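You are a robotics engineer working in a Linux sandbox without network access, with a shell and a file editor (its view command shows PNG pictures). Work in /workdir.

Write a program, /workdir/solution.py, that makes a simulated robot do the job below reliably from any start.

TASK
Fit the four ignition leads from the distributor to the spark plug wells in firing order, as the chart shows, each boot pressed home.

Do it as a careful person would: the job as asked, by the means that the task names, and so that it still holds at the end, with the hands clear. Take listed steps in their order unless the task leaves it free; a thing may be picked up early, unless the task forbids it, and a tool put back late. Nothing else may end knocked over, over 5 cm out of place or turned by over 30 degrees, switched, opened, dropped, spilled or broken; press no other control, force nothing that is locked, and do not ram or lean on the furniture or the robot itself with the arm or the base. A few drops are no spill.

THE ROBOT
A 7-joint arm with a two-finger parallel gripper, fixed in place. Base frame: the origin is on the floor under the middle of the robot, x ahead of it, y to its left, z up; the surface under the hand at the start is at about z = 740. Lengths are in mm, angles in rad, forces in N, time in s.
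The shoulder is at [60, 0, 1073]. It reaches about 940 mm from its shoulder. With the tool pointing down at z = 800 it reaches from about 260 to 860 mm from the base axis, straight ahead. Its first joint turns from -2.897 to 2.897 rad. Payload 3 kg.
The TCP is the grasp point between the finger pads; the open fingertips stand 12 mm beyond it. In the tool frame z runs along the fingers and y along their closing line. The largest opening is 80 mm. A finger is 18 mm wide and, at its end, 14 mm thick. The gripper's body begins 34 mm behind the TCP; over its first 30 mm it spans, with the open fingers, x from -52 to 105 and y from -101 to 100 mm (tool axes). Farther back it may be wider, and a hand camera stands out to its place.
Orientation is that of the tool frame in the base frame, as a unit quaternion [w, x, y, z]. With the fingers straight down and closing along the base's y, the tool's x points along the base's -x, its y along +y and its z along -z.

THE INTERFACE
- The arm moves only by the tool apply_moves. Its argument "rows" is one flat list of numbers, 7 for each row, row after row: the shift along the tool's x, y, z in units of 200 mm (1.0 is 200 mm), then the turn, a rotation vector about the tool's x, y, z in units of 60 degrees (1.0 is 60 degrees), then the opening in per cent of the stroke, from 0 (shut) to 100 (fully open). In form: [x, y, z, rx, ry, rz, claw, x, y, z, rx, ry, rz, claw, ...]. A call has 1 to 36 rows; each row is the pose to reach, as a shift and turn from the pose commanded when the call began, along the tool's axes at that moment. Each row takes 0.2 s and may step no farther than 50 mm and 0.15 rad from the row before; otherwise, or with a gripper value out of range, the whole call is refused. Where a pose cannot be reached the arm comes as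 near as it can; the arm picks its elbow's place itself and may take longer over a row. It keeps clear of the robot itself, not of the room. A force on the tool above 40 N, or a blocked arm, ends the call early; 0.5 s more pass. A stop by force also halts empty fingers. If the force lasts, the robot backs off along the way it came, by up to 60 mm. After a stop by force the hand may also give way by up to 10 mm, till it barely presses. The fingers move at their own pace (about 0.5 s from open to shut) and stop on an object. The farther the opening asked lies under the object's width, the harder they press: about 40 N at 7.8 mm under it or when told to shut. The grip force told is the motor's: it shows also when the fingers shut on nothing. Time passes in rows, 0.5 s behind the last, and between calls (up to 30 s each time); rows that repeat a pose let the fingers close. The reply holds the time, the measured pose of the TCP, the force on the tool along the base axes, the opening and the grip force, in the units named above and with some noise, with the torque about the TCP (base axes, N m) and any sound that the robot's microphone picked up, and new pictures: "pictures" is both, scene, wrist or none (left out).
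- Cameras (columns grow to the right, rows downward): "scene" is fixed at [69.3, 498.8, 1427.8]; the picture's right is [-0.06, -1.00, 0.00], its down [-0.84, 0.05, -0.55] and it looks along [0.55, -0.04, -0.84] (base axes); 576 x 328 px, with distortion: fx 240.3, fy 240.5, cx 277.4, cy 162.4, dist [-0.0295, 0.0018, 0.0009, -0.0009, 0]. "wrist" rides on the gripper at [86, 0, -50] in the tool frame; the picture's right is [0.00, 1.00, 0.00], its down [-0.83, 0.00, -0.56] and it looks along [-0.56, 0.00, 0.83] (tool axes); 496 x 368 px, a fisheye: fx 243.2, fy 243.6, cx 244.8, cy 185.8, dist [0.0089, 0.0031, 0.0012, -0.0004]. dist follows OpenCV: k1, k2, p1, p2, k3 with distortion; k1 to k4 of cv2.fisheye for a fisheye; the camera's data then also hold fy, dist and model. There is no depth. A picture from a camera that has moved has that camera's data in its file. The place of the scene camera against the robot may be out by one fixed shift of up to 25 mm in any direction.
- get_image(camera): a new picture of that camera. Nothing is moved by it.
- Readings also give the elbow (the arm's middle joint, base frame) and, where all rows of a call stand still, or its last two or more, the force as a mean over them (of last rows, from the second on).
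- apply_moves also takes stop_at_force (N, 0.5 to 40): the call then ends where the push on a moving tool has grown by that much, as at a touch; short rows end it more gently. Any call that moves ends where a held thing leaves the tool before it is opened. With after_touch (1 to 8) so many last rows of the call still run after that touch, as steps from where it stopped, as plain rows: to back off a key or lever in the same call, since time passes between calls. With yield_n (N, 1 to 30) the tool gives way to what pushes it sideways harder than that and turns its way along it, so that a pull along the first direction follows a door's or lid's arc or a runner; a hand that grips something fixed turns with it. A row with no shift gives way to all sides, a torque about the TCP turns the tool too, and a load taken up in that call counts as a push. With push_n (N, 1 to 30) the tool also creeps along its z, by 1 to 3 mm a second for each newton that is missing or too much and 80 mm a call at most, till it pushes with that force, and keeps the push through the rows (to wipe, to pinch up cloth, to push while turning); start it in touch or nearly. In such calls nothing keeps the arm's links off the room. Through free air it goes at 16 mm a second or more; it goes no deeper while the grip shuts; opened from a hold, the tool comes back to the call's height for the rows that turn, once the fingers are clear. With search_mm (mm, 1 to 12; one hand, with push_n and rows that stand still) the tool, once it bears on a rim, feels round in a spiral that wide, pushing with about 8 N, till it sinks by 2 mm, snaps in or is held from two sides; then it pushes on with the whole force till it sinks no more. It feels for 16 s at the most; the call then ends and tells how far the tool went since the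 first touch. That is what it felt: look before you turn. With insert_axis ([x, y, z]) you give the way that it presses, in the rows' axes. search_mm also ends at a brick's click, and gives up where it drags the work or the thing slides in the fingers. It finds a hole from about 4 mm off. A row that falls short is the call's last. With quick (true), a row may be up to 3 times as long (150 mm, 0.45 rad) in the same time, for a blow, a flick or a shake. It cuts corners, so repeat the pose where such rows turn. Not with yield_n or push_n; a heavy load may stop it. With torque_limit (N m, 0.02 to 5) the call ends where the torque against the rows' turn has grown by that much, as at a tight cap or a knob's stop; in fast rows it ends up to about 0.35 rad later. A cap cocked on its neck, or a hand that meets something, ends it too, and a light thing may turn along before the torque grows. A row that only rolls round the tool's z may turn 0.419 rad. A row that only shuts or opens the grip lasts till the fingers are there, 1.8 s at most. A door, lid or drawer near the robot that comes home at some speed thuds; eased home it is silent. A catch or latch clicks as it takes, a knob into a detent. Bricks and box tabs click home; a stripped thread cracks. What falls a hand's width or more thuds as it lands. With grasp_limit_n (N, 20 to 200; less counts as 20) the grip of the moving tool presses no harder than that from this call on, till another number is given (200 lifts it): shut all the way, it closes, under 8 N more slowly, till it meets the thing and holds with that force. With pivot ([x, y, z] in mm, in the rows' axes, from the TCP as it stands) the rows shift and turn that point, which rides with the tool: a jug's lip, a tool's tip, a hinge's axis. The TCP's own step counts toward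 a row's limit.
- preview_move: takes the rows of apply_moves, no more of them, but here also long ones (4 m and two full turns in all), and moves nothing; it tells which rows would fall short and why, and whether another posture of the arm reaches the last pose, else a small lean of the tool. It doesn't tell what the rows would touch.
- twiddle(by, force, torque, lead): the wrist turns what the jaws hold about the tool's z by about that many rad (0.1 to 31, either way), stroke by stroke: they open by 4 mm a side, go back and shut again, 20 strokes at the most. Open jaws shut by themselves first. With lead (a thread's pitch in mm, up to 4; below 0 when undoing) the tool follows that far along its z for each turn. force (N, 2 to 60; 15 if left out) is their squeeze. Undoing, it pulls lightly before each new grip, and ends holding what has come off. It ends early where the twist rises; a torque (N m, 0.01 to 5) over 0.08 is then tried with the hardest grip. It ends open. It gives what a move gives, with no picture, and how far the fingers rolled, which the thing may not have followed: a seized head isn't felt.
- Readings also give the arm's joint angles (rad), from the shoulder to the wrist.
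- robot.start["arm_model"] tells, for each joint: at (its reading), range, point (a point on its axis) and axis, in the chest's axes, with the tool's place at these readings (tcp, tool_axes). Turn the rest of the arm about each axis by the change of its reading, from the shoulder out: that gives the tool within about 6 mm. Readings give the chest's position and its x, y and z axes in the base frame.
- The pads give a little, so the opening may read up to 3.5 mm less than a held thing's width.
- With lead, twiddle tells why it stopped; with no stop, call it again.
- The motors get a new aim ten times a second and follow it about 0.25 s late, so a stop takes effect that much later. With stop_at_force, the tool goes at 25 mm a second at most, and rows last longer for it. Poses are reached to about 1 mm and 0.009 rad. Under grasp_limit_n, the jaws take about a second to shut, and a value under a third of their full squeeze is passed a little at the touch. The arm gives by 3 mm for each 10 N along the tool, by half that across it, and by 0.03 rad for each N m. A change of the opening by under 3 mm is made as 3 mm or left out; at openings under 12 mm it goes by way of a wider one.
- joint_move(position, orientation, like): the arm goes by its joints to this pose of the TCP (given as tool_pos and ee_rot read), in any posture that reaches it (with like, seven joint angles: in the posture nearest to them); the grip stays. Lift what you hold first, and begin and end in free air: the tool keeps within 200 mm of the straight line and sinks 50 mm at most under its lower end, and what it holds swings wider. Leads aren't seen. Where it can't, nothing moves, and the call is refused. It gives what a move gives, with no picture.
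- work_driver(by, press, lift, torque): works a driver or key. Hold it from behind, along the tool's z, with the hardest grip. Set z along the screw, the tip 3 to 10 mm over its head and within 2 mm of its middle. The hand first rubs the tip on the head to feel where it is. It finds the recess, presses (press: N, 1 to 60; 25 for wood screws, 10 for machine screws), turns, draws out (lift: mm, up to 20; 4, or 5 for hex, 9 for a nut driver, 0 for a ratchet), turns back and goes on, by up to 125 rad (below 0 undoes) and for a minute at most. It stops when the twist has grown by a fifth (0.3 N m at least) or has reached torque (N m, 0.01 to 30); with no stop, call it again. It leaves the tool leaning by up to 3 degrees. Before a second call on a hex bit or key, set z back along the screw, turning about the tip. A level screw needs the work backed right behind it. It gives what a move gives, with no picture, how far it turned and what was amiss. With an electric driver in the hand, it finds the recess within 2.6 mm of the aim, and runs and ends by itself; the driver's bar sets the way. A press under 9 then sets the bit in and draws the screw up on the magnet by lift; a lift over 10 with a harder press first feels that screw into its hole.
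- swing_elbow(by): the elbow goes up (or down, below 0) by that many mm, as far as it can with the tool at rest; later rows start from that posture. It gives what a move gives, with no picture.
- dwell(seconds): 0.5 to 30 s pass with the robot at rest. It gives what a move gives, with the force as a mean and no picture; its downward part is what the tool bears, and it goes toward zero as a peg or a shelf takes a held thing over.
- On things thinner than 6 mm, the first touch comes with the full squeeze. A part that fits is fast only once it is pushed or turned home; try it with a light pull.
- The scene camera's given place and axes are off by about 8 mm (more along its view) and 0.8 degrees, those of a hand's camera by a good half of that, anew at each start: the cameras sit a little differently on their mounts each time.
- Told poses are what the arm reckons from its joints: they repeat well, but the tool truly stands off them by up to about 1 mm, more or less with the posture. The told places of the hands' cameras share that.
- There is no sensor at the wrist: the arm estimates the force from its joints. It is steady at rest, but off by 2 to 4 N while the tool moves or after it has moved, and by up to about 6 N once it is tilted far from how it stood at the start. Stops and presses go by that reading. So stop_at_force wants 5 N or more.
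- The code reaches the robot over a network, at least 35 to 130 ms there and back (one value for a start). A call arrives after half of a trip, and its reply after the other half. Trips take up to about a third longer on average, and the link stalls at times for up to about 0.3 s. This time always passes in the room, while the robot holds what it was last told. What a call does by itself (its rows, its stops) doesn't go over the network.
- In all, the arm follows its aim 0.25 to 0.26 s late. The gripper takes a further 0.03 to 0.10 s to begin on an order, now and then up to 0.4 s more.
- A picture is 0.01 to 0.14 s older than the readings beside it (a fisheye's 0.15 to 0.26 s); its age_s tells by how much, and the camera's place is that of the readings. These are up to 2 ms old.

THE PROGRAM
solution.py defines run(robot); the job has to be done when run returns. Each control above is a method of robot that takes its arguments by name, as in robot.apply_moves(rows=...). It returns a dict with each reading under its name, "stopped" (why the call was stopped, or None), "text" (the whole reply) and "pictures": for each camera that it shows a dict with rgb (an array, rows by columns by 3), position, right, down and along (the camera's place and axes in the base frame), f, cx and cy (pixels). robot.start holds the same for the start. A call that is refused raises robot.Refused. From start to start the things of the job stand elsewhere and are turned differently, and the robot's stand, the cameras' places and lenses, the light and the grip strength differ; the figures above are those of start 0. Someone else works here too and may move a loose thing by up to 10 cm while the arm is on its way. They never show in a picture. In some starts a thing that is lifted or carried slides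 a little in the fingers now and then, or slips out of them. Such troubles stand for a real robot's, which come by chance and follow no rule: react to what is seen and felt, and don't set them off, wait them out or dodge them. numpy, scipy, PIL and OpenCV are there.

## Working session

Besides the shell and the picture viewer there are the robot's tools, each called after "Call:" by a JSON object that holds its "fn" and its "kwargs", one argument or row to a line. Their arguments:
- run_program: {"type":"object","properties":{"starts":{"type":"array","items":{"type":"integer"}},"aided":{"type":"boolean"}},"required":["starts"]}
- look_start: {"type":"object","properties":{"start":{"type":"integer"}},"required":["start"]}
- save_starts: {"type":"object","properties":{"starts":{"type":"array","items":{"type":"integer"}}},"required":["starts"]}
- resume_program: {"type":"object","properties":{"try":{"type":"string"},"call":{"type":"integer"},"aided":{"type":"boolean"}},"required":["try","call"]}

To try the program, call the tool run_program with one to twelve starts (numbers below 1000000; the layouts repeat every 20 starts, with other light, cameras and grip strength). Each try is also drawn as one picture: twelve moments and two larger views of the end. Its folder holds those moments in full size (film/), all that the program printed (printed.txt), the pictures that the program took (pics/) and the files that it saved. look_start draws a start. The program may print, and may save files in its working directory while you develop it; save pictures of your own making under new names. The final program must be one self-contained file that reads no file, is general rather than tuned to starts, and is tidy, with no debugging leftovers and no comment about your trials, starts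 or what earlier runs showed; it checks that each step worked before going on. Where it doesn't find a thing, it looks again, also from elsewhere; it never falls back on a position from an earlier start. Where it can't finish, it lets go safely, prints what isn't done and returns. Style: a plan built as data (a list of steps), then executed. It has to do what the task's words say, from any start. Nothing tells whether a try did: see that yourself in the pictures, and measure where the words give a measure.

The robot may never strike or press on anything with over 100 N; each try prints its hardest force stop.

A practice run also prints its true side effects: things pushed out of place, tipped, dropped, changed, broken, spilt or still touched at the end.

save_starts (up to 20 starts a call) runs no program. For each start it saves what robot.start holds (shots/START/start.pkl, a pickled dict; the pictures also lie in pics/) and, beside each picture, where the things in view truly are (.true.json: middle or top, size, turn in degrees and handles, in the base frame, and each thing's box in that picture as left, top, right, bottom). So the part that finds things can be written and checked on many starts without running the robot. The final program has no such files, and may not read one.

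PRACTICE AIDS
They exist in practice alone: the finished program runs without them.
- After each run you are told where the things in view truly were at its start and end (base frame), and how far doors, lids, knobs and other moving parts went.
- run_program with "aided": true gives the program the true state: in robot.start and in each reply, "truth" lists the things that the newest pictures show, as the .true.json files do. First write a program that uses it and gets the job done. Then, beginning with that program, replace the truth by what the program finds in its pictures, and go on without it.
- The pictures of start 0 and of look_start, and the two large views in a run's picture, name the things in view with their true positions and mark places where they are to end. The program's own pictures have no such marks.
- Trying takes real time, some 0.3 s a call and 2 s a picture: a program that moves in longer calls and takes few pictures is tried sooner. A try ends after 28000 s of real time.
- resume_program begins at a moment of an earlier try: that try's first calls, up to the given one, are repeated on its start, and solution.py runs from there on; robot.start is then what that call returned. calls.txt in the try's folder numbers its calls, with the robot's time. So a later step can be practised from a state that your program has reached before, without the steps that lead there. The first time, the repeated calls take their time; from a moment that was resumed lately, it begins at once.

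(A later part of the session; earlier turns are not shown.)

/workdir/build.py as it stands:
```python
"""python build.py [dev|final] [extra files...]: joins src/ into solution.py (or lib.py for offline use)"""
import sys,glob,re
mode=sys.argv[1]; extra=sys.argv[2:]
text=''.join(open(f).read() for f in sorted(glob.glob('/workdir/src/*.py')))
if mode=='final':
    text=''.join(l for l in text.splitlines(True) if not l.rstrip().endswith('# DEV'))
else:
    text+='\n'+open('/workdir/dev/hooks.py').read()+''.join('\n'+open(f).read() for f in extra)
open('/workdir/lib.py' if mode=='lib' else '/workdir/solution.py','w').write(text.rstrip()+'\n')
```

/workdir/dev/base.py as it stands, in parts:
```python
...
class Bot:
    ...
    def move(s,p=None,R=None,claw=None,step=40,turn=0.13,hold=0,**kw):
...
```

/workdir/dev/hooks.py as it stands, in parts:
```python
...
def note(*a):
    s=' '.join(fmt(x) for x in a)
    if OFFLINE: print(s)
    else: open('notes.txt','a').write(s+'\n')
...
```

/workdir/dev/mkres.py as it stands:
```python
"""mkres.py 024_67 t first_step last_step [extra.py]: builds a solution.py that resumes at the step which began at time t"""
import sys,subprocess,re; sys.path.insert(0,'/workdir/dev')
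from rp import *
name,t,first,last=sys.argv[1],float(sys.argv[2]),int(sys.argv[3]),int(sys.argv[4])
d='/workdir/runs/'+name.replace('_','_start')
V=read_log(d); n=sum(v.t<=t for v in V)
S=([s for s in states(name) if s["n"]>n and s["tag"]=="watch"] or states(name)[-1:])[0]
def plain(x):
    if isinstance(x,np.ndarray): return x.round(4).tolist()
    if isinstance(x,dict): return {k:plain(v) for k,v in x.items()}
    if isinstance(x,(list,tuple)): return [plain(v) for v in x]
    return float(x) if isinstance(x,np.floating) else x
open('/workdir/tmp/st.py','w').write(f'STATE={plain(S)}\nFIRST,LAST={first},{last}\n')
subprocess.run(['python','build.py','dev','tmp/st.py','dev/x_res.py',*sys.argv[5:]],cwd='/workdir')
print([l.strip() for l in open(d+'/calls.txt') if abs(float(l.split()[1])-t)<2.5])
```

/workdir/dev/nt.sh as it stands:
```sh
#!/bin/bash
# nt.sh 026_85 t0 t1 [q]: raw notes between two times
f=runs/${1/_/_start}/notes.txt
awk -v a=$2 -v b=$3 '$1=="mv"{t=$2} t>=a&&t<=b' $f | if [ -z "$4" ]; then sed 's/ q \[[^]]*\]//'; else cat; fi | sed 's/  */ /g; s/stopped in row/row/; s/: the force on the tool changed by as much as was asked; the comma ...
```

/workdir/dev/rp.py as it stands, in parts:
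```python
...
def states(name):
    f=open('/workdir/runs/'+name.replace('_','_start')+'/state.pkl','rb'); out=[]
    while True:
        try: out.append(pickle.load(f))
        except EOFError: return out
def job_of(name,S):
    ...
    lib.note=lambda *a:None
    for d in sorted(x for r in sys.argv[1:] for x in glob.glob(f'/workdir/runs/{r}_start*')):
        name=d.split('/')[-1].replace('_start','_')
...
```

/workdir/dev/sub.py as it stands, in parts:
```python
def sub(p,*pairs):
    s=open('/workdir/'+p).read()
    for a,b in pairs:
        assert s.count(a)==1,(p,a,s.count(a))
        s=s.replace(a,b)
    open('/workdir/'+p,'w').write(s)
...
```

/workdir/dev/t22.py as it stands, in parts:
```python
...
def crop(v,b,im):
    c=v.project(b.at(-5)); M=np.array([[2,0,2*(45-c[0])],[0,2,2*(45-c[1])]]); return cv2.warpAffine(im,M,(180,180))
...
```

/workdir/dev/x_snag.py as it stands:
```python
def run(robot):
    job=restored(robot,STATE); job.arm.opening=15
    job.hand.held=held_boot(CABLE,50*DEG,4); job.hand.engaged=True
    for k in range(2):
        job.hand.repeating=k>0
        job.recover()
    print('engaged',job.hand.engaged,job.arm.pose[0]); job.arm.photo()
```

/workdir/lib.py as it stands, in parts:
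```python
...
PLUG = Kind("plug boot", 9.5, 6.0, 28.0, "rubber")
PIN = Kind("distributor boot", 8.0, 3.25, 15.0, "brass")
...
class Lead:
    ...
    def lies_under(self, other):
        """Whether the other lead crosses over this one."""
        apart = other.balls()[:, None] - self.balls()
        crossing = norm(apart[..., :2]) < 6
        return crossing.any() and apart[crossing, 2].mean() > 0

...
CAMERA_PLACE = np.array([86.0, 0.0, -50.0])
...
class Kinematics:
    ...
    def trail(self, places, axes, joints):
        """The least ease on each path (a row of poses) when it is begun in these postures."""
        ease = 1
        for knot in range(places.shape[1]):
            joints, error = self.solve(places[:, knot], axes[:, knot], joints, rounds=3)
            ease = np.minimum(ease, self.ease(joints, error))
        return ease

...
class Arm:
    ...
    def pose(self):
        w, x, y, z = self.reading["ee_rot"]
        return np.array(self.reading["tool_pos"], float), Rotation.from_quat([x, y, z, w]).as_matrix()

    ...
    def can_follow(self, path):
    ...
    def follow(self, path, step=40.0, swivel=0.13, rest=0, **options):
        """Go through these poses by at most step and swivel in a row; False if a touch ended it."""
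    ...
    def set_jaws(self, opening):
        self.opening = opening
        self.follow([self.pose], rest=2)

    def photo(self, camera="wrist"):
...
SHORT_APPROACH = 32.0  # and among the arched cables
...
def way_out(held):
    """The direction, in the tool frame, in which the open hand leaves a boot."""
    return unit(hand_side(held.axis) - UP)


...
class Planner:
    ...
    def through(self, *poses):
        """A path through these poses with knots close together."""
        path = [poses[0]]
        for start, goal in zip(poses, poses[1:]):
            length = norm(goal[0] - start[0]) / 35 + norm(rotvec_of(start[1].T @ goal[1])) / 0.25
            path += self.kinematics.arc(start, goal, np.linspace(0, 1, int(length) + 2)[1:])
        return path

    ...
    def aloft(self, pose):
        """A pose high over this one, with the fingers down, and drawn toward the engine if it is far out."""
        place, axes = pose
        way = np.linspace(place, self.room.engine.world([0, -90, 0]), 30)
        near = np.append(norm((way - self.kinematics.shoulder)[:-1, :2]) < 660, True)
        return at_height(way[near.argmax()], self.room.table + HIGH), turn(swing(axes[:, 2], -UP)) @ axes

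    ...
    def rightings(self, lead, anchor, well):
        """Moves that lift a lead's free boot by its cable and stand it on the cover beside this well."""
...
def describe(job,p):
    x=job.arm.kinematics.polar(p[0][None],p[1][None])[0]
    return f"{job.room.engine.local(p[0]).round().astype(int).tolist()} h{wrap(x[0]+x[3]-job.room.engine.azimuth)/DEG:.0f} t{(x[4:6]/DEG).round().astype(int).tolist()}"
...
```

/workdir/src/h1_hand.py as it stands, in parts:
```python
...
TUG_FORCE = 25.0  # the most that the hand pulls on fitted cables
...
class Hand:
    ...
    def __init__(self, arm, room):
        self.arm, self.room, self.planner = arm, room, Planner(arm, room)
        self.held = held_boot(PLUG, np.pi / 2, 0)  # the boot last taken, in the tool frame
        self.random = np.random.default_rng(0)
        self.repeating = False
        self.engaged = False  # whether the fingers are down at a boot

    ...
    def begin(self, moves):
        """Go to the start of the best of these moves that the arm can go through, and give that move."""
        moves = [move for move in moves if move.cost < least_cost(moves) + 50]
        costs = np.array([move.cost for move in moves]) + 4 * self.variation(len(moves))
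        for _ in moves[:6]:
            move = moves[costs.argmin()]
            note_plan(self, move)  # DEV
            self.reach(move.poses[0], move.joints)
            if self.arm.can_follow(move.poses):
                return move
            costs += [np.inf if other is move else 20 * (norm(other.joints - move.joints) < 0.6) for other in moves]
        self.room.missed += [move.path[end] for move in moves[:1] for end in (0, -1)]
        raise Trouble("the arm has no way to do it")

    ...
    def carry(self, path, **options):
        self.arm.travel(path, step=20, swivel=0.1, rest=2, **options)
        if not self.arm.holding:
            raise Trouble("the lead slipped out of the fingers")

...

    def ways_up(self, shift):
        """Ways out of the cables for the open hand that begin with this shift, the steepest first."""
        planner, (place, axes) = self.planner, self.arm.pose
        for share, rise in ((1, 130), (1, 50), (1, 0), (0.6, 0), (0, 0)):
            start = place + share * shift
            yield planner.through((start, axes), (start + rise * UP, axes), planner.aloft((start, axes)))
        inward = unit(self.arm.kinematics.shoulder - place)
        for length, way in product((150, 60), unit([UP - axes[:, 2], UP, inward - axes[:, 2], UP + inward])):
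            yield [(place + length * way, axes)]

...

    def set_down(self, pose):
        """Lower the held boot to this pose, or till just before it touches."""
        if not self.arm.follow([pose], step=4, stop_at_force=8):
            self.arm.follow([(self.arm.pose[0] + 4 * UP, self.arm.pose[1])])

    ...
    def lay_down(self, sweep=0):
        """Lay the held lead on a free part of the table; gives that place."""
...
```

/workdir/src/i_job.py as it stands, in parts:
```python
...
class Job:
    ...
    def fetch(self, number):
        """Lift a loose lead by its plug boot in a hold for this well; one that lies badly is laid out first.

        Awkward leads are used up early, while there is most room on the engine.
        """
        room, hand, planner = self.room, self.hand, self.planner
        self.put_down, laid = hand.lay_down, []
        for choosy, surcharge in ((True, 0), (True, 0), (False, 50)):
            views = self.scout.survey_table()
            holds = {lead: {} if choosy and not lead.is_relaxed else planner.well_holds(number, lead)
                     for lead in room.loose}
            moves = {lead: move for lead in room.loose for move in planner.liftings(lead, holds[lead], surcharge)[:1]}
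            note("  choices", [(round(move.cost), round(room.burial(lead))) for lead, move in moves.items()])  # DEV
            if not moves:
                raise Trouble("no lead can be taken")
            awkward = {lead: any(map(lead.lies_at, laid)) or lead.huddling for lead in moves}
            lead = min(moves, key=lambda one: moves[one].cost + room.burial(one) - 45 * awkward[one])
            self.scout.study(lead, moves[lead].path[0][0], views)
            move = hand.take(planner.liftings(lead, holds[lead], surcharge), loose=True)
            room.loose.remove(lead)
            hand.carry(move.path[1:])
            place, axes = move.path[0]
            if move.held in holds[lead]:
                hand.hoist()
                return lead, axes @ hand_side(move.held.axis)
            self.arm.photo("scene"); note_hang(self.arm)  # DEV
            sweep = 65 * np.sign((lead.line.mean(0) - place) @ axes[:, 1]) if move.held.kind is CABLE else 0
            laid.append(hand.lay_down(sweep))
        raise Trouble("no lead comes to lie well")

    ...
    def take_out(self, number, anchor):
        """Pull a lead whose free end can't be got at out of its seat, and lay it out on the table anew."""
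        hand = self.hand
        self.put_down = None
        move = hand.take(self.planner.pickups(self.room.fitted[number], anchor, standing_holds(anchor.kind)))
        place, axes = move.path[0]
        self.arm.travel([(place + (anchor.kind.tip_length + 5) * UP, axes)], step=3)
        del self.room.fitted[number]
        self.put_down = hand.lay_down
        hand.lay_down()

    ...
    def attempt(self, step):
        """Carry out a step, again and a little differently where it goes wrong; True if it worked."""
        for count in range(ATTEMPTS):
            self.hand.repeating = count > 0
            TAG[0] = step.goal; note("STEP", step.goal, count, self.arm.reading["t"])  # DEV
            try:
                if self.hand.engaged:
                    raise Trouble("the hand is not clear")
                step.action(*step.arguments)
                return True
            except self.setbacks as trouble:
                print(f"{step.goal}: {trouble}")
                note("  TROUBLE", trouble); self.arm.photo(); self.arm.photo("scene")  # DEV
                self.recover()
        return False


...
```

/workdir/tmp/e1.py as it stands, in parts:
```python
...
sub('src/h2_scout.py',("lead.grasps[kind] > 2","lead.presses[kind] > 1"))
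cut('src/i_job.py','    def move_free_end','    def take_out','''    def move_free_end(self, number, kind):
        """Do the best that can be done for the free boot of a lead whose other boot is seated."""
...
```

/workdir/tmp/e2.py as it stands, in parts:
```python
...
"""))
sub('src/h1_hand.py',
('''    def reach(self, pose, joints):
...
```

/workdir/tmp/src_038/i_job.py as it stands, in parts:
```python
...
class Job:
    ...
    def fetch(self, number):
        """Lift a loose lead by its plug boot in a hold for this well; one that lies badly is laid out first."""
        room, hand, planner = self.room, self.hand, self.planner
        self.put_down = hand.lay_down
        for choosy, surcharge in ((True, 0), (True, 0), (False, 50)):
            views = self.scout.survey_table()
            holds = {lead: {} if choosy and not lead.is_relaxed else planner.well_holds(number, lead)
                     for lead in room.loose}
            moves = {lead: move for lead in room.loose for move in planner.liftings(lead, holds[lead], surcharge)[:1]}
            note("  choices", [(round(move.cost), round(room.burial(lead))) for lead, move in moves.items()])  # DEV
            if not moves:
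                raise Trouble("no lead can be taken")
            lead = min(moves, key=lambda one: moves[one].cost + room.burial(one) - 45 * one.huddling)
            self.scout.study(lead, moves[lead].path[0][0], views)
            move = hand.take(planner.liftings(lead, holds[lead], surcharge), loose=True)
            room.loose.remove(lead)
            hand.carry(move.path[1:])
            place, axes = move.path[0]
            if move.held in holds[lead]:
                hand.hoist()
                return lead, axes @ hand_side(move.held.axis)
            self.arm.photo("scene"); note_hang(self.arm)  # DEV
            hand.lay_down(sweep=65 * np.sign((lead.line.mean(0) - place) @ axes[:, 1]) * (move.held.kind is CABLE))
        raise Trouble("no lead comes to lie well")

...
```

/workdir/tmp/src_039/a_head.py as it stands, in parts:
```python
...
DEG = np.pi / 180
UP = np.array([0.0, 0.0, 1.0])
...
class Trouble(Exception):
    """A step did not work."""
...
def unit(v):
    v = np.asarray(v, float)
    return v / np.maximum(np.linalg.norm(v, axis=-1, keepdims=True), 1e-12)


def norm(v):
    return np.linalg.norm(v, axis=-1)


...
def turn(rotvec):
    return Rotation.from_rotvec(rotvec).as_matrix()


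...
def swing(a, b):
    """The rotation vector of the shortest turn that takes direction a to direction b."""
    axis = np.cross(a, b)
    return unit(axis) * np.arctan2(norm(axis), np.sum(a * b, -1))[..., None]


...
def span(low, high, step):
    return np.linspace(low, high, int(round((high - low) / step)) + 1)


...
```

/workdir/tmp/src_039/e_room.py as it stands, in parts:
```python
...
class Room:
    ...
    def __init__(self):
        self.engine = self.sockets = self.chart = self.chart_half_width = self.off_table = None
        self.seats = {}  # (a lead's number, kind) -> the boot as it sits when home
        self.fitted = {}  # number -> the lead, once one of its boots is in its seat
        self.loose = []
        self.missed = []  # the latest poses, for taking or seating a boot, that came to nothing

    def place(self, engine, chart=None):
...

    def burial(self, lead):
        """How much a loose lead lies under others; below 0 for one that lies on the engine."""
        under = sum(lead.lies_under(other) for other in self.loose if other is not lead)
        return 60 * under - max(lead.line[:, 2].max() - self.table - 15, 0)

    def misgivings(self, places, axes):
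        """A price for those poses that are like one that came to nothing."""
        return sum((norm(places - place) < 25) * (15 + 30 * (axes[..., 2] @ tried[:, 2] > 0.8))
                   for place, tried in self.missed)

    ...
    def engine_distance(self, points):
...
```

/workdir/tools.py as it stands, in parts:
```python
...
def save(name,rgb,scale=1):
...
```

View /workdir/runs/040_start247/film.png

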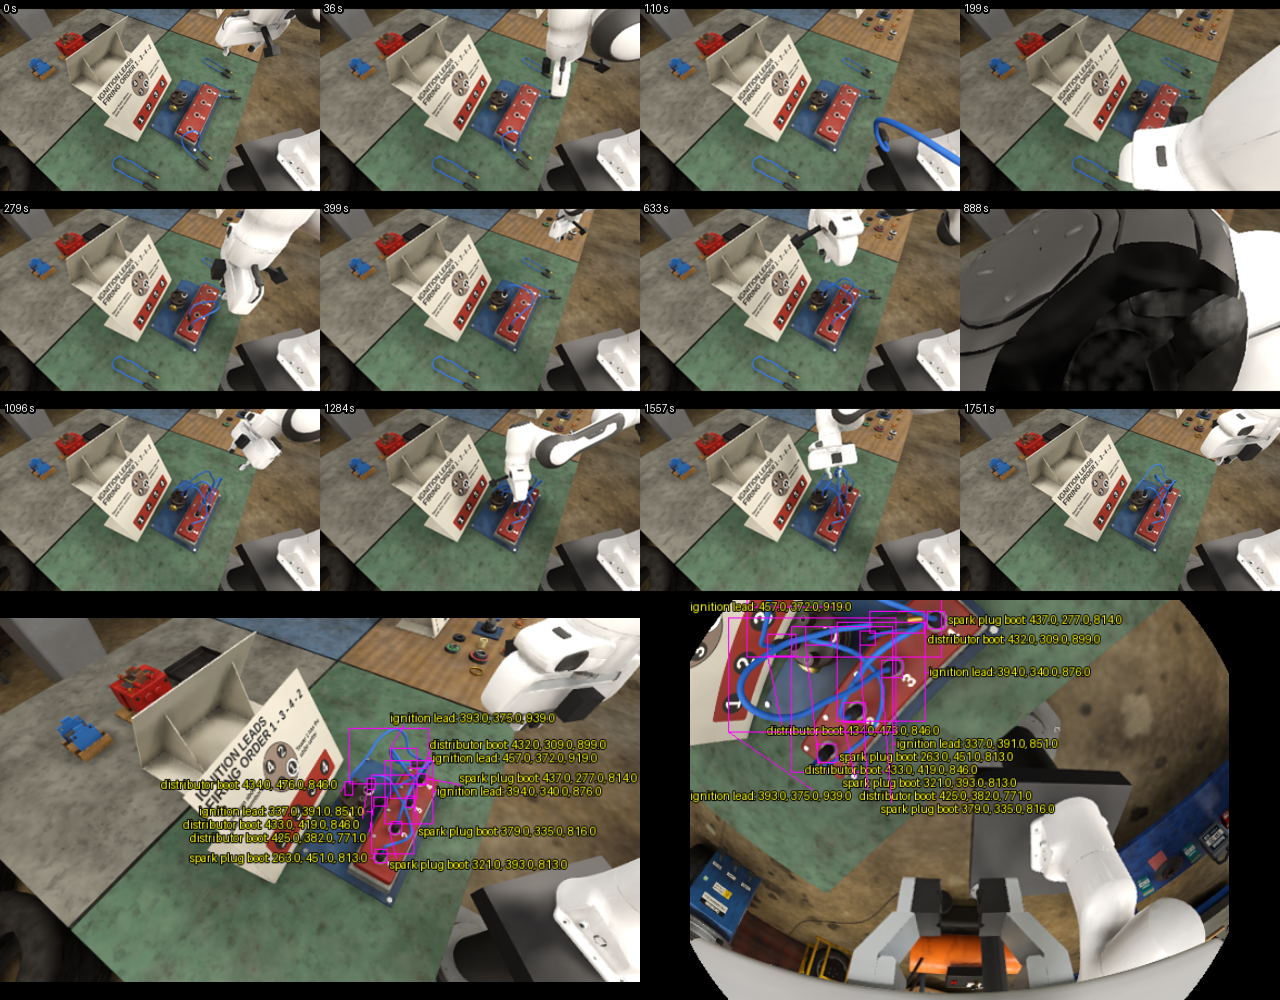

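```bash
cd /workdir && python - <<'E'
import sys,re; sys.path.insert(0,'/workdir/dev')
s=open('src/h1_hand.py').read()
a=s.index("    def ways_up(self, shift):"); b=s.index("    def set_down(self, pose):")
s=s[:a]+'''    def ways_up(self, first):
        """Ways out of the cables for the open hand that set out for this place, the steepest first."""
        planner, (place, axes) = self.planner, self.arm.pose
        for share, rise in ((1, 130), (1, 50), (1, 0), (0.6, 0), (0, 0)):
            start = place + share * (first - place)
            yield planner.through((start, axes), (start + rise * UP, axes), planner.aloft((start, axes)))
        inward = unit(self.arm.kinematics.shoulder - place)
        for length, way in product((150, 60), unit([UP - axes[:, 2], UP, inward - axes[:, 2], UP + inward])):
            yield [(place + length * way, axes)]

    def ways_round(self, angle):
        """Ways up that first turn the hand upright round its camera, which sheds a cable that hangs on that."""
        planner, (place, axes) = self.planner, self.arm.pose
        eye, shares = place + axes @ CAMERA_PLACE, span(0, 1, 0.1)[:, None]
        for spin, delay in product((angle, 0.7 * angle), (2, 1)):
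            turns = turn(shares * spin * UP) @ turn(shares ** delay * swing(axes[:, 2], -UP)) @ axes
            path = list(zip(eye - turns @ CAMERA_PLACE + 20 * shares * UP, turns))
            yield path + planner.through(path[-1], planner.aloft(path[-1]))[1:]

    def let_go(self):
        """Open the fingers and rise clear of the cables. If one holds the hand, go back and try another way."""
        arm = self.arm
        arm.set_jaws(max(arm.opening, 2 * self.held.kind.radius + 8))
        place, axes = arm.pose
        start = place + SHORT_APPROACH * axes @ way_out(self.held)
        asides = (0, 0, 0), (0, 0, -70), (0, 120, -12), (0, -120, -12), (-90, 0, 0)
        escapes = [partial(self.ways_up, start + axes @ aside) for aside in asides]
        escapes += [partial(self.ways_round, angle * DEG) for angle in (120, -120, 0)]
        escapes = dev_escapes(escapes)  # DEV
        for force, ways in product((10, TUG_FORCE), escapes):
            for path in islice(filter(self.is_open, ways()), 1):
                if arm.follow(path, step=10, swivel=0.1, stop_at_force=force):
                    self.engaged = False
                    return
                note("  NB snag", arm.force)  # DEV
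                passed = np.argmin([norm(pose[0] - arm.pose[0]) for pose in path])
                way_back = path[:passed][:1:-1] + [(start + 25 * UP, axes)]
                arm.follow(way_back, step=10, swivel=0.1, stop_at_force=TUG_FORCE)
        raise Trouble("a cable holds the hand")

'''+s[b:]
open('src/h1_hand.py','w').write(s)
open('dev/hooks.py','a').write("def dev_escapes(e): return e\n")
E
grep -n "import" src/a_head.py; sed -i 's/^from itertools import product/from itertools import islice, product/' src/a_head.py; grep -n itertools src/a_head.py
python build.py lib; cat >> dev/x_snag.py <<'E'
def dev_escapes(e): return [e[i] for i in (0,1,5,6,7)]
E
sed -i 's/for k in range(2)/for k in range(1)/' dev/x_snag.py; cd dev; python mkres.py 039_247 1478.2 8 10 dev/x_snag.py
```

```text
7:from collections import Counter
8:from collections.abc import Callable
9:from contextlib import suppress
10:from dataclasses import dataclass, field, replace
11:from functools import cached_property, partial
12:from itertools import permutations, product
14:import cv2
15:import numpy as np
16:from scipy import ndimage
17:from scipy.optimize import least_squares
18:from scipy.spatial import cKDTree
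19:from scipy.spatial.transform import Rotation
12:from itertools import permutations, product
['629 1476.8 s apply_moves', '630 1476.8 s get_image', '631 1476.9 s get_image', '632 1478.2 s apply_moves', '633 1478.3 s preview_move']
```

```bash
cd /workdir && sed -i 's/^from itertools import permutations, product/from itertools import islice, permutations, product/' src/a_head.py && python - <<'E'
import sys; sys.path.insert(0,'/workdir/dev')
from sub import *
sub('src/h1_hand.py',
("""        for force, ways in product((10, TUG_FORCE), escapes):
""","""        self.engaged = False
        for force, ways in product((10, TUG_FORCE), escapes):
"""),
("""                if arm.follow(path, step=10, swivel=0.1, stop_at_force=force):
                    self.engaged = False
                    return
""","""                self.engaged = not arm.follow(path, step=10, swivel=0.1, stop_at_force=force)
                if not self.engaged:
                    return
"""),
("""        raise Trouble("a cable holds the hand")
""",""),
("# whether the fingers are down at a boot","# whether the hand is down among the leads"))
sub('src/i_job.py',('"the hand is not clear"','"a cable holds the hand"'))
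E
python build.py lib; cd dev; python mkres.py 039_247 1478.2 8 10 dev/x_snag.py
```

```text
['629 1476.8 s apply_moves', '630 1476.8 s get_image', '631 1476.9 s get_image', '632 1478.2 s apply_moves', '633 1478.3 s preview_move']
```

Call:
{"fn": "resume_program", "kwargs": {
  "try": "039_start247",
  "call": 632,
  "aided": true
}}

```text
start 247: the program ran to its end; ended at 1575 s after 37 calls; force stops 0; side effects: ht lead a is still touched; picture: runs/041_start247/film.png
truly, at the start (base frame, mm): ignition lead middle [176.0, 742.0, 744.0]; spark plug boot middle [87.0, 668.0, 749.0], turned -39.0 degrees; distributor boot middle [127.0, 644.0, 748.0], turned -39.0 degrees; ignition lead middle [209.0, 456.0, 790.0]; spark plug boot middle [119.0, 433.0, 750.0], turned -56.0 degrees; distributor boot middle [150.0, 398.0, 748.0], turned -58.0 degrees; ignition lead middle [484.0, 199.0, 744.0]; spark plug boot middle [400.0, 116.0, 749.0], turned -20.0 degrees; distributor boot middle [445.0, 107.0, 748.0], turned -20.0 degrees; ignition lead middle [677.0, 119.0, 744.0]; spark plug boot middle [567.0, 84.0, 749.0], turned -61.0 degrees; distributor boot middle [595.0, 47.0, 748.0], turned -61.0 degrees
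truly, at the end (base frame, mm): ignition lead middle [463.0, 370.0, 915.0]; spark plug boot middle [437.0, 278.0, 814.0], turned 104.0 degrees; distributor boot middle [434.0, 475.0, 846.0], turned 102.0 degrees; ignition lead middle [338.0, 391.0, 851.0]; spark plug boot middle [263.0, 451.0, 813.0], turned 8.0 degrees; distributor boot middle [433.0, 419.0, 846.0], turned -35.0 degrees; ignition lead middle [387.0, 344.0, 877.0]; spark plug boot middle [321.0, 393.0, 813.0], turned -66.0 degrees; distributor boot middle [373.0, 410.0, 820.0], turned -99.0 degrees; ignition lead middle [367.0, 389.0, 927.0]; spark plug boot middle [379.0, 335.0, 813.0], turned -29.0 degrees; distributor boot middle [405.0, 448.0, 846.0], turned 65.0 degrees; firing order chart middle [503.0, 631.0, 873.0], turned -39.0 degrees
engaged True [391.3 368.1 971.4]
```

```bash
cd /workdir; dev/nt.sh 041_247 0 9999 | grep -v "NB snag" | cut -c1-135 | head -50
```

```text
 mv 1479.40 [362. 367.3 932.1] err [0. 0. 0.] F [-0.3 -1.3 3.3] w 15.40 
 mv 1482.80 [ 392.1 367.3 1114. ] err [ -2.6 0.1 -144.6] F [-3.4 -0.9 -1.1] w 15.40 row 9 touch 
 mv 1483.50 [392.1 367.3 968. ] err [ 0.7 -0.05 0.24] F [-4.7 -0.7 -2.7] w 15.40 
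 mv 1485.20 [ 445.8 367.5 1114. ] err [ -41.4 0.1 -143.1] F [-6.3 -1.6 -5. ] w 15.40 row 3 touch 
 mv 1486.30 [392.1 367.3 968. ] err [ 1.9 -0.55 0.24] F [-3.4 -1.5 -2.7] w 15.40 
preview would fall short: row 11, 12, 13, 14, 15, 16, 17 (row 11: joint 7 at its end (1 is at the shoulder); short by 22.0 mm and 0.244
preview would fall short: row 11, 12, 13, 14, 15, 16, 17 (row 11: joint 7 at its end (1 is at the shoulder); short by 18.0 mm and 0.227
 mv 1493.20 [ 479. 281.4 1114. ] err [ -16.6 -5.1 -198.6] F [-2.9 -0.3 -6.5] w 15.40 row 22 touch 
 mv 1499.50 [392.1 367.3 968. ] err [ 0.9 -1.15 3.04] F [-2.2 -1.1 -2. ] w 15.40 
 mv 1506.50 [ 528.3 442.2 1114. ] err [ -58.5 24.2 -176.8] F [-3.5 1.6 -6.3] w 14.80 row 23 touch 
 mv 1512.80 [392.1 367.3 968. ] err [ 1.1 -0.45 2.64] F [-2.2 0.2 -0.5] w 15.40 
 mv 1517.30 [ 400.4 366.9 1114. ] err [ -0.7 -0.6 -211.1] F [-2.2 -1.3 -8. ] w 15.40 row 16 touch 
 mv 1521.00 [392.1 367.3 968. ] err [0.1 1.25 1.24] F [-2.6 -1.1 -1. ] w 15.40 
 mv 1525.60 [ 392.1 367.3 1114. ] err [ -8.8 -2.5 -117.5] F [-5.5 -2.3 -5.8] w 15.40 row 12 touch 
 mv 1527.30 [392.1 367.3 968. ] err [1.8 0.55 1.74] F [-4.6 -2.3 -0.3] w 15.40 
 mv 1529.70 [ 445.8 367.5 1114. ] err [ -31.8 0.2 -141.1] F [-7.5 -0.8 -5.6] w 15.40 row 5 touch 
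 mv 1531.20 [392.1 367.3 968. ] err [ 2.9 -0.15 0.74] F [-0.6 0.9 -0.8] w 15.40 
preview would fall short: row 11, 12, 13, 14, 15, 16, 17 (row 11: joint 7 at its end (1 is at the shoulder); short by 21.0 mm and 0.244
preview would fall short: row 11, 12, 13, 14, 15, 16, 17 (row 11: joint 7 at its end (1 is at the shoulder); short by 18.0 mm and 0.227
 mv 1539.20 [ 480.4 281.7 1114. ] err [ -4.8 -0.6 -206.3] F [-3.6 3.2 -7.8] w 15.40 row 25 touch 
 mv 1546.10 [392.1 367.3 968. ] err [ 2.9 -0.95 5.24] F [-2.1 -0.4 -1.1] w 15.40 
 mv 1556.10 [ 529.9 442.4 1114. ] err [ -2.2 -5. -216.6] F [-2. -1.1 -9.3] w 15.40 row 33 touch 
 mv 1565.60 [392.1 367.3 968. ] err [2.1 1.75 7.94] F [-2.1 0.2 -1.6] w 15.40 
 mv 1570.80 [ 400.6 369.2 1114. ] err [ -5.6 -3.4 -203.6] F [ -2.3 0.4 -11.3] w 15.40 row 18 touch 
 mv 1574.50 [392.1 367.3 968. ] err [-0.8 0.75 3.44] F [-2. -0.2 0.9] w 15.40 
 pic 0 wrist 
```

```bash
cd /workdir && ls runs/041_start247/film; python - <<'E'
from PIL import Image
import glob
fs=sorted(glob.glob('/workdir/runs/041_start247/film/*.png'))[-4:]+sorted(glob.glob('/workdir/runs/040_start247/film/*.png'))[1:7:5]
im=Image.new('RGB',(1500,1000))
for i,f in enumerate(fs):
    box=(0.45,0,0.85,0.64)
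    a=Image.open(f); w,h=a.size
    im.paste(a.crop((box[0]*w,box[1]*h,box[2]*w,box[3]*h)).resize((500,500),Image.LANCZOS).point(lambda v:255*(v/255)**0.7),(500*(i%3),500*(i//3)))
im.save('/workdir/tmp/v.png'); print(fs)
E
```

```text
00_1477s.png
01_1477s.png
02_1478s.png
03_1478s.png
04_1478s.png
05_1478s.png
06_1556s.png
07_1556s.png
08_1556s.png
09_1556s.png
10_1575s.png
11_1575s.png
['/workdir/runs/041_start247/film/08_1556s.png', '/workdir/runs/041_start247/film/09_1556s.png', '/workdir/runs/041_start247/film/10_1575s.png', '/workdir/runs/041_start247/film/11_1575s.png', '/workdir/runs/040_start247/film/01_36s.png', '/workdir/runs/040_start247/film/06_633s.png']
```

View /workdir/tmp/v.png

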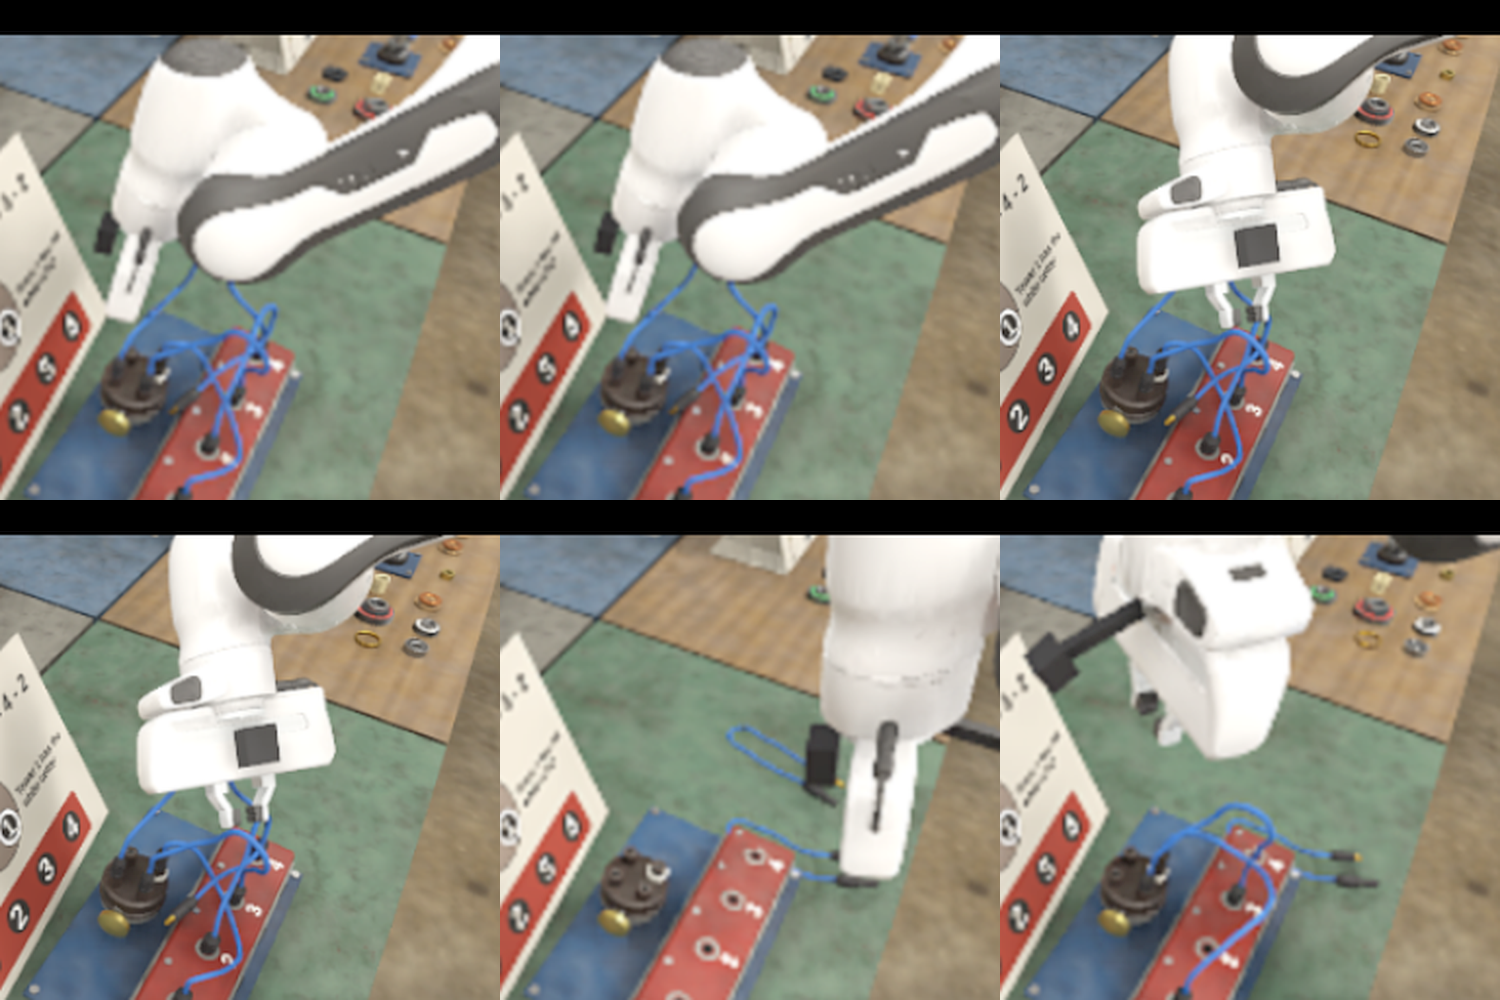

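```bash
cd /workdir && python - <<'E'
import sys,re; sys.path.insert(0,'/workdir/dev')
from sub import *
s=open('src/h1_hand.py').read(); old=open('tmp/src_039/h1_hand.py').read()
a=s.index("    def ways_up(self, first):"); b=s.index("    def set_down(self, pose):")
s=s[:a]+old[old.index("    def ways_up("):old.index("    def let_go(")]+'''    def rise(self, force):
        """Rise clear of the cables. If one holds the hand with this force, try beside it; False if it still does."""
        arm, (place, axes) = self.arm, self.arm.pose
        start = place + SHORT_APPROACH * axes @ way_out(self.held)
        for aside in np.array([(0, 0, 0), (0, 0, -70), (0, 120, -12), (0, -120, -12), (-90, 0, 0)]) @ axes.T:
            path = next(filter(self.is_open, self.ways_up(start + aside - arm.pose[0])), None)
            if not path or arm.follow(path, step=10, swivel=0.1, stop_at_force=force):
                return True
            note("  NB snag", arm.force)  # DEV
            passed = np.argmin([norm(pose[0] - arm.pose[0]) for pose in path])
            arm.follow(path[:passed][:1:-1] + [(start + 25 * UP, axes)], step=10, swivel=0.1, stop_at_force=TUG_FORCE)
        return False

    def let_go(self):
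        """Open the fingers and get clear. A cable that is wound round the hand is undone by going back along its trail."""
        self.arm.set_jaws(max(self.arm.opening, 2 * self.held.kind.radius + 8))
        for force, way_back in ((10, []), (10, self.trail[-2::-1]), (TUG_FORCE, [])):
            if way_back:
                self.arm.follow(way_back, step=10, swivel=0.1, stop_at_force=TUG_FORCE)
                self.arm.photo()  # DEV
            self.engaged = not self.rise(force)
            if not self.engaged:
                break

'''+s[b:]
open('src/h1_hand.py','w').write(s)
sub('src/h1_hand.py',
("""down among the leads
""","""down among the leads
        self.trail = []  # the path of the move last begun
"""),
("""            if self.arm.can_follow(move.poses):
""","""            if self.arm.can_follow(move.poses):
                self.trail = move.path
"""))
sub('src/a_head.py',("islice, ",""))
E
python build.py lib; cd dev; export OMP_NUM_THREADS=1; python - <<'E'
from rp import *
lib.note=lambda *a:None
S=states('039_247')[-1]; job=job_of('039_247',S); room=job.room; lead=room.fitted[3]
M=job.planner.rightings(lead,lead.boots[PLUG],room.seats[3,PLUG])
m=min(M,key=lambda m:norm(m.path[0][0]-[393.3,325.1,887.5])+norm(m.path[-1][0]-[362.2,367.6,932.1])+norm(m.way_in[-1][0]-[422.5,327.4,900.2])+m.cost/100)
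print(m.cost,[describe(job,p) for p in m.path])
open('/workdir/tmp/trail.py','w').write(f'TRAIL={[(p.round(2).tolist(),a.round(6).tolist()) for p,a in m.path]}\n')
E
sed -i 's/job.hand.engaged=True/job.hand.engaged=True; job.hand.trail=[(np.array(p),np.array(a)) for p,a in TRAIL]/' x_snag.py;  python mkres.py 039_247 1478.2 8 10 tmp/trail.py dev/x_snag.py
```

```text
44.78726777188364 ['[59, 3, 78] h-174 t[53, -22]', '[59, 3, 98] h-174 t[53, -22]', '[59, 3, 118] h-174 t[53, -22]', '[59, 3, 140] h-174 t[53, -22]', '[59, 3, 162] h-174 t[53, -22]', '[59, 7, 162] h-178 t[48, -24]', '[58, 12, 162] h178 t[44, -27]', '[57, 17, 162] h173 t[39, -29]', '[44, 16, 167] h167 t[33, -33]', '[31, 14, 171] h160 t[26, -36]', '[18, 12, 176] h154 t[20, -40]', '[5, 10, 180] h148 t[13, -43]', '[-8, 8, 185] h141 t[7, -46]', '[7, 11, 182] h135 t[0, -50]', '[7, 11, 159] h135 t[0, -50]', '[7, 11, 139] h135 t[0, -50]', '[7, 11, 123] h135 t[0, -50]']
['629 1476.8 s apply_moves', '630 1476.8 s get_image', '631 1476.9 s get_image', '632 1478.2 s apply_moves', '633 1478.3 s preview_move']
```

Call:
{"fn": "resume_program", "kwargs": {
  "try": "039_start247",
  "call": 632,
  "aided": true
}}

```text
start 247: the program ran to its end; ended at 1574 s after 50 calls; force stops 1, the hardest at 42 N; side effects: none; picture: runs/042_start247/film.png
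truly, at the start (base frame, mm): ignition lead middle [176.0, 742.0, 744.0]; spark plug boot middle [87.0, 668.0, 749.0], turned -39.0 degrees; distributor boot middle [127.0, 644.0, 748.0], turned -39.0 degrees; ignition lead middle [209.0, 456.0, 790.0]; spark plug boot middle [119.0, 433.0, 750.0], turned -56.0 degrees; distributor boot middle [150.0, 398.0, 748.0], turned -58.0 degrees; ignition lead middle [484.0, 199.0, 744.0]; spark plug boot middle [400.0, 116.0, 749.0], turned -20.0 degrees; distributor boot middle [445.0, 107.0, 748.0], turned -20.0 degrees; ignition lead middle [677.0, 119.0, 744.0]; spark plug boot middle [567.0, 84.0, 749.0], turned -61.0 degrees; distributor boot middle [595.0, 47.0, 748.0], turned -61.0 degrees
truly, at the end (base frame, mm): ignition lead middle [475.0, 376.0, 909.0]; spark plug boot middle [437.0, 278.0, 814.0], turned 102.0 degrees; distributor boot middle [434.0, 476.0, 846.0], turned 108.0 degrees; ignition lead middle [337.0, 391.0, 851.0]; spark plug boot middle [263.0, 451.0, 813.0], turned 8.0 degrees; distributor boot middle [433.0, 419.0, 846.0], turned -35.0 degrees; ignition lead middle [368.0, 341.0, 911.0]; spark plug boot middle [321.0, 393.0, 813.0], turned -67.0 degrees; distributor boot middle [374.0, 385.0, 832.0], turned -71.0 degrees; ignition lead middle [364.0, 388.0, 926.0]; spark plug boot middle [379.0, 335.0, 813.0], turned -29.0 degrees; distributor boot middle [405.0, 447.0, 846.0], turned 65.0 degrees
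engaged False [ 411.2  253.7 1113.4]
```

```bash
cd /workdir; dev/nt.sh 042_247 1505 9999 | grep -v "NB snag" | cut -c1-135 | head -50
```

```text
 mv 1508.00 [392.1 367.3 968. ] err [0.6 0.15 0.84] F [-4.3 1.7 -1.3] w 15.40 
 mv 1519.10 [393.3 325.1 887.5] err [1.71 0.16 2.55] F [1. 0.8 5.4] w 15.10 
 pic 0 wrist 
 mv 1522.50 [ 424.1 327.5 1114. ] err [ -3.2 -1.6 -185.6] F [-3.9 -1.4 -3.3] w 15.40 row 9 touch 
 mv 1523.30 [424.1 327.5 928.2] err [-0.66 0.27 -0.22] F [-6.8 -2.1 -5. ] w 15.40 
 mv 1524.80 [ 480. 311.6 1114. ] err [ -50.7 12.6 -187.3] F [-7.1 -0.6 -3.7] w 15.40 row 3 touch 
 mv 1525.60 [424.1 327.5 928.2] err [ 0.34 -0.53 -0.42] F [-6.2 -2.8 -4.8] w 15.40 
 mv 1528.20 [ 480.3 263.8 1114. ] err [ -41.8 48.5 -217. ] F [-4.1 2.5 2.8] w 15.10 row 5 touch 
 mv 1530.40 [424.1 327.5 928.2] err [ 0.34 -1.83 -1.62] F [-5.5 -0.9 -4.8] w 15.40 
 mv 1532.60 [ 387. 385.8 1114. ] err [ 23.2 -44. -168.8] F [-4.6 -2.7 -3.5] w 15.40 row 5 touch 
 mv 1534.20 [424.1 327.5 928.2] err [-1.16 1.57 0.88] F [-5.3 2.8 -2.3] w 15.40 
 mv 1538.80 [ 382.9 252.8 1114. ] err [ -0.8 4.1 -180. ] F [-3. 4.4 -2.7] w 14.80 row 11 touch 
 mv 1542.60 [424.1 327.5 928.2] err [-1.26 -2.13 -0.72] F [-6.9 -4.6 -4.7] w 14.50 
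 mv 1544.60 [ 452. 327.5 1114. ] err [ -19.6 -3. -183.8] F [-9.4 -3.8 -5.4] w 14.50 row 5 touch 
 mv 1546.40 [452. 327.5 965.4] err [-22.8 -3.9 -23.3] F [-10.8 -3.9 -7. ] w 14.50 row 4 touch 
 mv 1548.30 [ 508.5 311.2 1114. ] err [ -71.6 7.8 -169.2] F [-9.8 -3.5 -5.4] w 14.50 row 4 touch 
 mv 1549.80 [452. 327.5 965.4] err [-21. -5.6 -17.5] F [-10.5 -4.5 -6.1] w 14.50 row 3: the force on the tool passed its limit at 42 N 
 mv 1553.80 [ 506.9 263.8 1114. ] err [ -43.8 35. -217.4] F [-5.7 1.8 3.8] w 14.20 row 9 touch 
 mv 1556.40 [452. 327.5 965.4] err [ -6.8 -15.2 -38.5] F [-8.4 -2.4 -4.2] w 14.50 row 6 touch 
 mv 1559.50 [ 416.5 385.6 1114. ] err [ 10. -50.8 -152.2] F [-5.7 -5.2 -4.4] w 14.50 row 7 touch 
 mv 1561.00 [452. 327.5 965.4] err [-25.6 4.4 -10.7] F [-5.9 -1.9 -5.1] w 14.50 row 3 touch 
 mv 1572.30 [ 411. 252.8 1114. ] err [-3.66 -5.42 -2.87] F [ 1.2 -0.4 0.2] w 14.50 
 mv 1573.70 [ 411. 252.8 1114. ] err [ 0.24 0.88 -0.57] F [ 1.9 0.2 -0.6] w 14.50 
 pic 1 wrist 
```

```bash
cd /workdir && python - <<'E'
import sys,re; sys.path.insert(0,'/workdir/dev')
from sub import *
s=open('src/h1_hand.py').read()
a=s.index("    def let_go(self):"); b=s.index("    def set_down(self, pose):")
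s=s[:a]+'''    def let_go(self):
        """Open the fingers and get clear. A cable that is wound round the hand is undone along the hand's trail."""
        self.arm.set_jaws(max(self.arm.opening, 2 * self.held.kind.radius + 8))
        self.engaged = not (self.rise(10) or self.rise(TUG_FORCE))
        if self.engaged:
            self.arm.follow(self.trail[::-1], step=10, swivel=0.1, stop_at_force=TUG_FORCE)
            self.engaged = not (self.rise(10) or self.rise(TUG_FORCE))

'''+s[b:]
open('src/h1_hand.py','w').write(s)
sub('src/h1_hand.py',
("# the path of the move last begun","# the poses that it went through since the last move began"),
("self.trail = move.path\n","self.trail = move.path[:1]\n"),
("""rest=2, **options)
        if not self.arm.holding:""","""rest=2, **options)
        self.trail += path
        if not self.arm.holding:"""))
s=open('src/e_room.py').read()
a=s.index("    def burial(self, lead):"); b=s.index("    def misgivings(")
s=s[:a]+'''    def is_draped(self, lead):
        return np.any((self.engine_distance(lead.line) < 25) & (lead.line[:, 2] > self.table + 35))

    def is_bent(self, lead):
        return self.is_draped(lead) or any(map(lead.lies_at, self.bent))

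    def reluctance(self, lead, number):
        """A price for taking this loose lead next, to be fitted under this number.

        Leads on top go first, and so do those that huddle, while there is most room on the engine.
        One that was bent over the engine is kept for the longest span, where it has least slack to sag.
        """
        price = 60 * sum(lead.lies_under(other) for other in self.loose if other is not lead)
        spans = [norm(self.seats[one, PLUG].shoulder - self.seats[one, PIN].shoulder) for one in range(4)]
        if self.is_bent(lead):
            return price + (-90 if self.is_draped(lead) or number == np.argmax(spans) else 60)
        return price - 45 * lead.huddling

'''+s[b:]
open('src/e_room.py','w').write(s)
sub('src/e_room.py',("""        self.loose = []
""","""        self.loose = []
        self.bent = []  # where leads were laid that had been draped over the engine
"""))
sub('src/i_job.py',
('''is laid out first.

        Awkward leads are used up early, while there is most room on the engine.
        """
''','''is laid out first."""
'''),
("self.put_down, laid = hand.lay_down, []","self.put_down = hand.lay_down"),
("round(room.burial(lead))","round(room.reluctance(lead, number))"),
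("""            awkward = {lead: any(map(lead.lies_at, laid)) or lead.huddling for lead in moves}
""",""),
("room.burial(one) - 45 * awkward[one])","room.reluctance(one, number))"),
("""            laid.append(hand.lay_down(sweep))
""","""            place = hand.lay_down(sweep)
            if room.is_bent(lead):
                room.bent.append(place)
"""))
E
sed -i '/^def dev_escapes/d' dev/hooks.py; python build.py lib; cd dev; python - <<'E'
from rp import *
import glob
for d in sorted(x for r in ('029','030','036','037','038','039') for x in glob.glob(f'/workdir/runs/{r}_start*')):
    name=d.split('/')[-1].replace('_start','_'); out=[]
    for S in states(name):
        if S['tag']!='loose': continue
        room=job_of(name,S).room
        for l in room.loose:
            h=l.line[:,2].max()-room.table-15
            if h>20 or room.is_draped(l): out.append(f"{S['n']}:{h:.0f}{'D' if room.is_draped(l) else ''}/{room.engine_distance(l.line[l.line[:,2]>room.table+35]).min():.0f}")
    if out: print(name,*out)
E
```

```text
029_120 16:90D/4
029_127 16:95D/1 26:80/223 36:50/276
029_132 35:128/139
029_134 26:54/116 45:58/114 64:37/111
030_140 16:91D/2
030_146 129:33/149 139:34/142 150:28/146 160:31/147 181:30/147 190:149/306 199:59/78 209:93/212 219:105/143
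030_147 16:94D/1 26:44/262
030_148 16:80/215
030_151 71:25/256 71:38/286 117:42/253
036_160 16:89D/3
036_166 35:53/32
036_167 16:96D/0 26:78/228 36:43/274
036_169 227:161D/4 227:66/66 237:161D/4 237:64/78 247:161D/4 247:64/122 259:161D/4 259:66/110 269:161D/4 269:65/146 279:161D/4 279:66/120 291:161D/4 291:68/124 301:161D/4 301:66/94 311:161D/4 311:63/145 320:161D/4 320:62/145 330:161D/4 330:65/152 340:161D/4 340:65/146 352:161D/4 352:67/117 363:161D/4 363:66/104 372:161D/4 372:123D/-1 381:161D/4 381:67D/7 381:77D/10 391:161D/4 391:61/249 391:67/248 401:161D/4 401:62/151
036_171 133:65/62 157:27/284 219:21/248
036_172 35:51/127
036_179 63:86/354 74:69/274 74:119/277 74:86/287
037_180 16:90D/3
037_187 16:94D/-0 26:40/266
037_189 55:23/242
037_191 373:60/285
038_200 16:86D/4
038_207 16:94D/2 26:79/220 36:54/263
038_231 138:46/162
039_218 73:34/49
039_219 73:51/270
039_220 16:87D/3
039_227 16:93D/3 26:47/253
039_240 16:85D/3
039_247 16:93D/1 26:43/260
039_260 16:90D/2
```

```bash
cd /workdir && python build.py dev && cp -r src tmp/src_043
```

```text
(no output)
```

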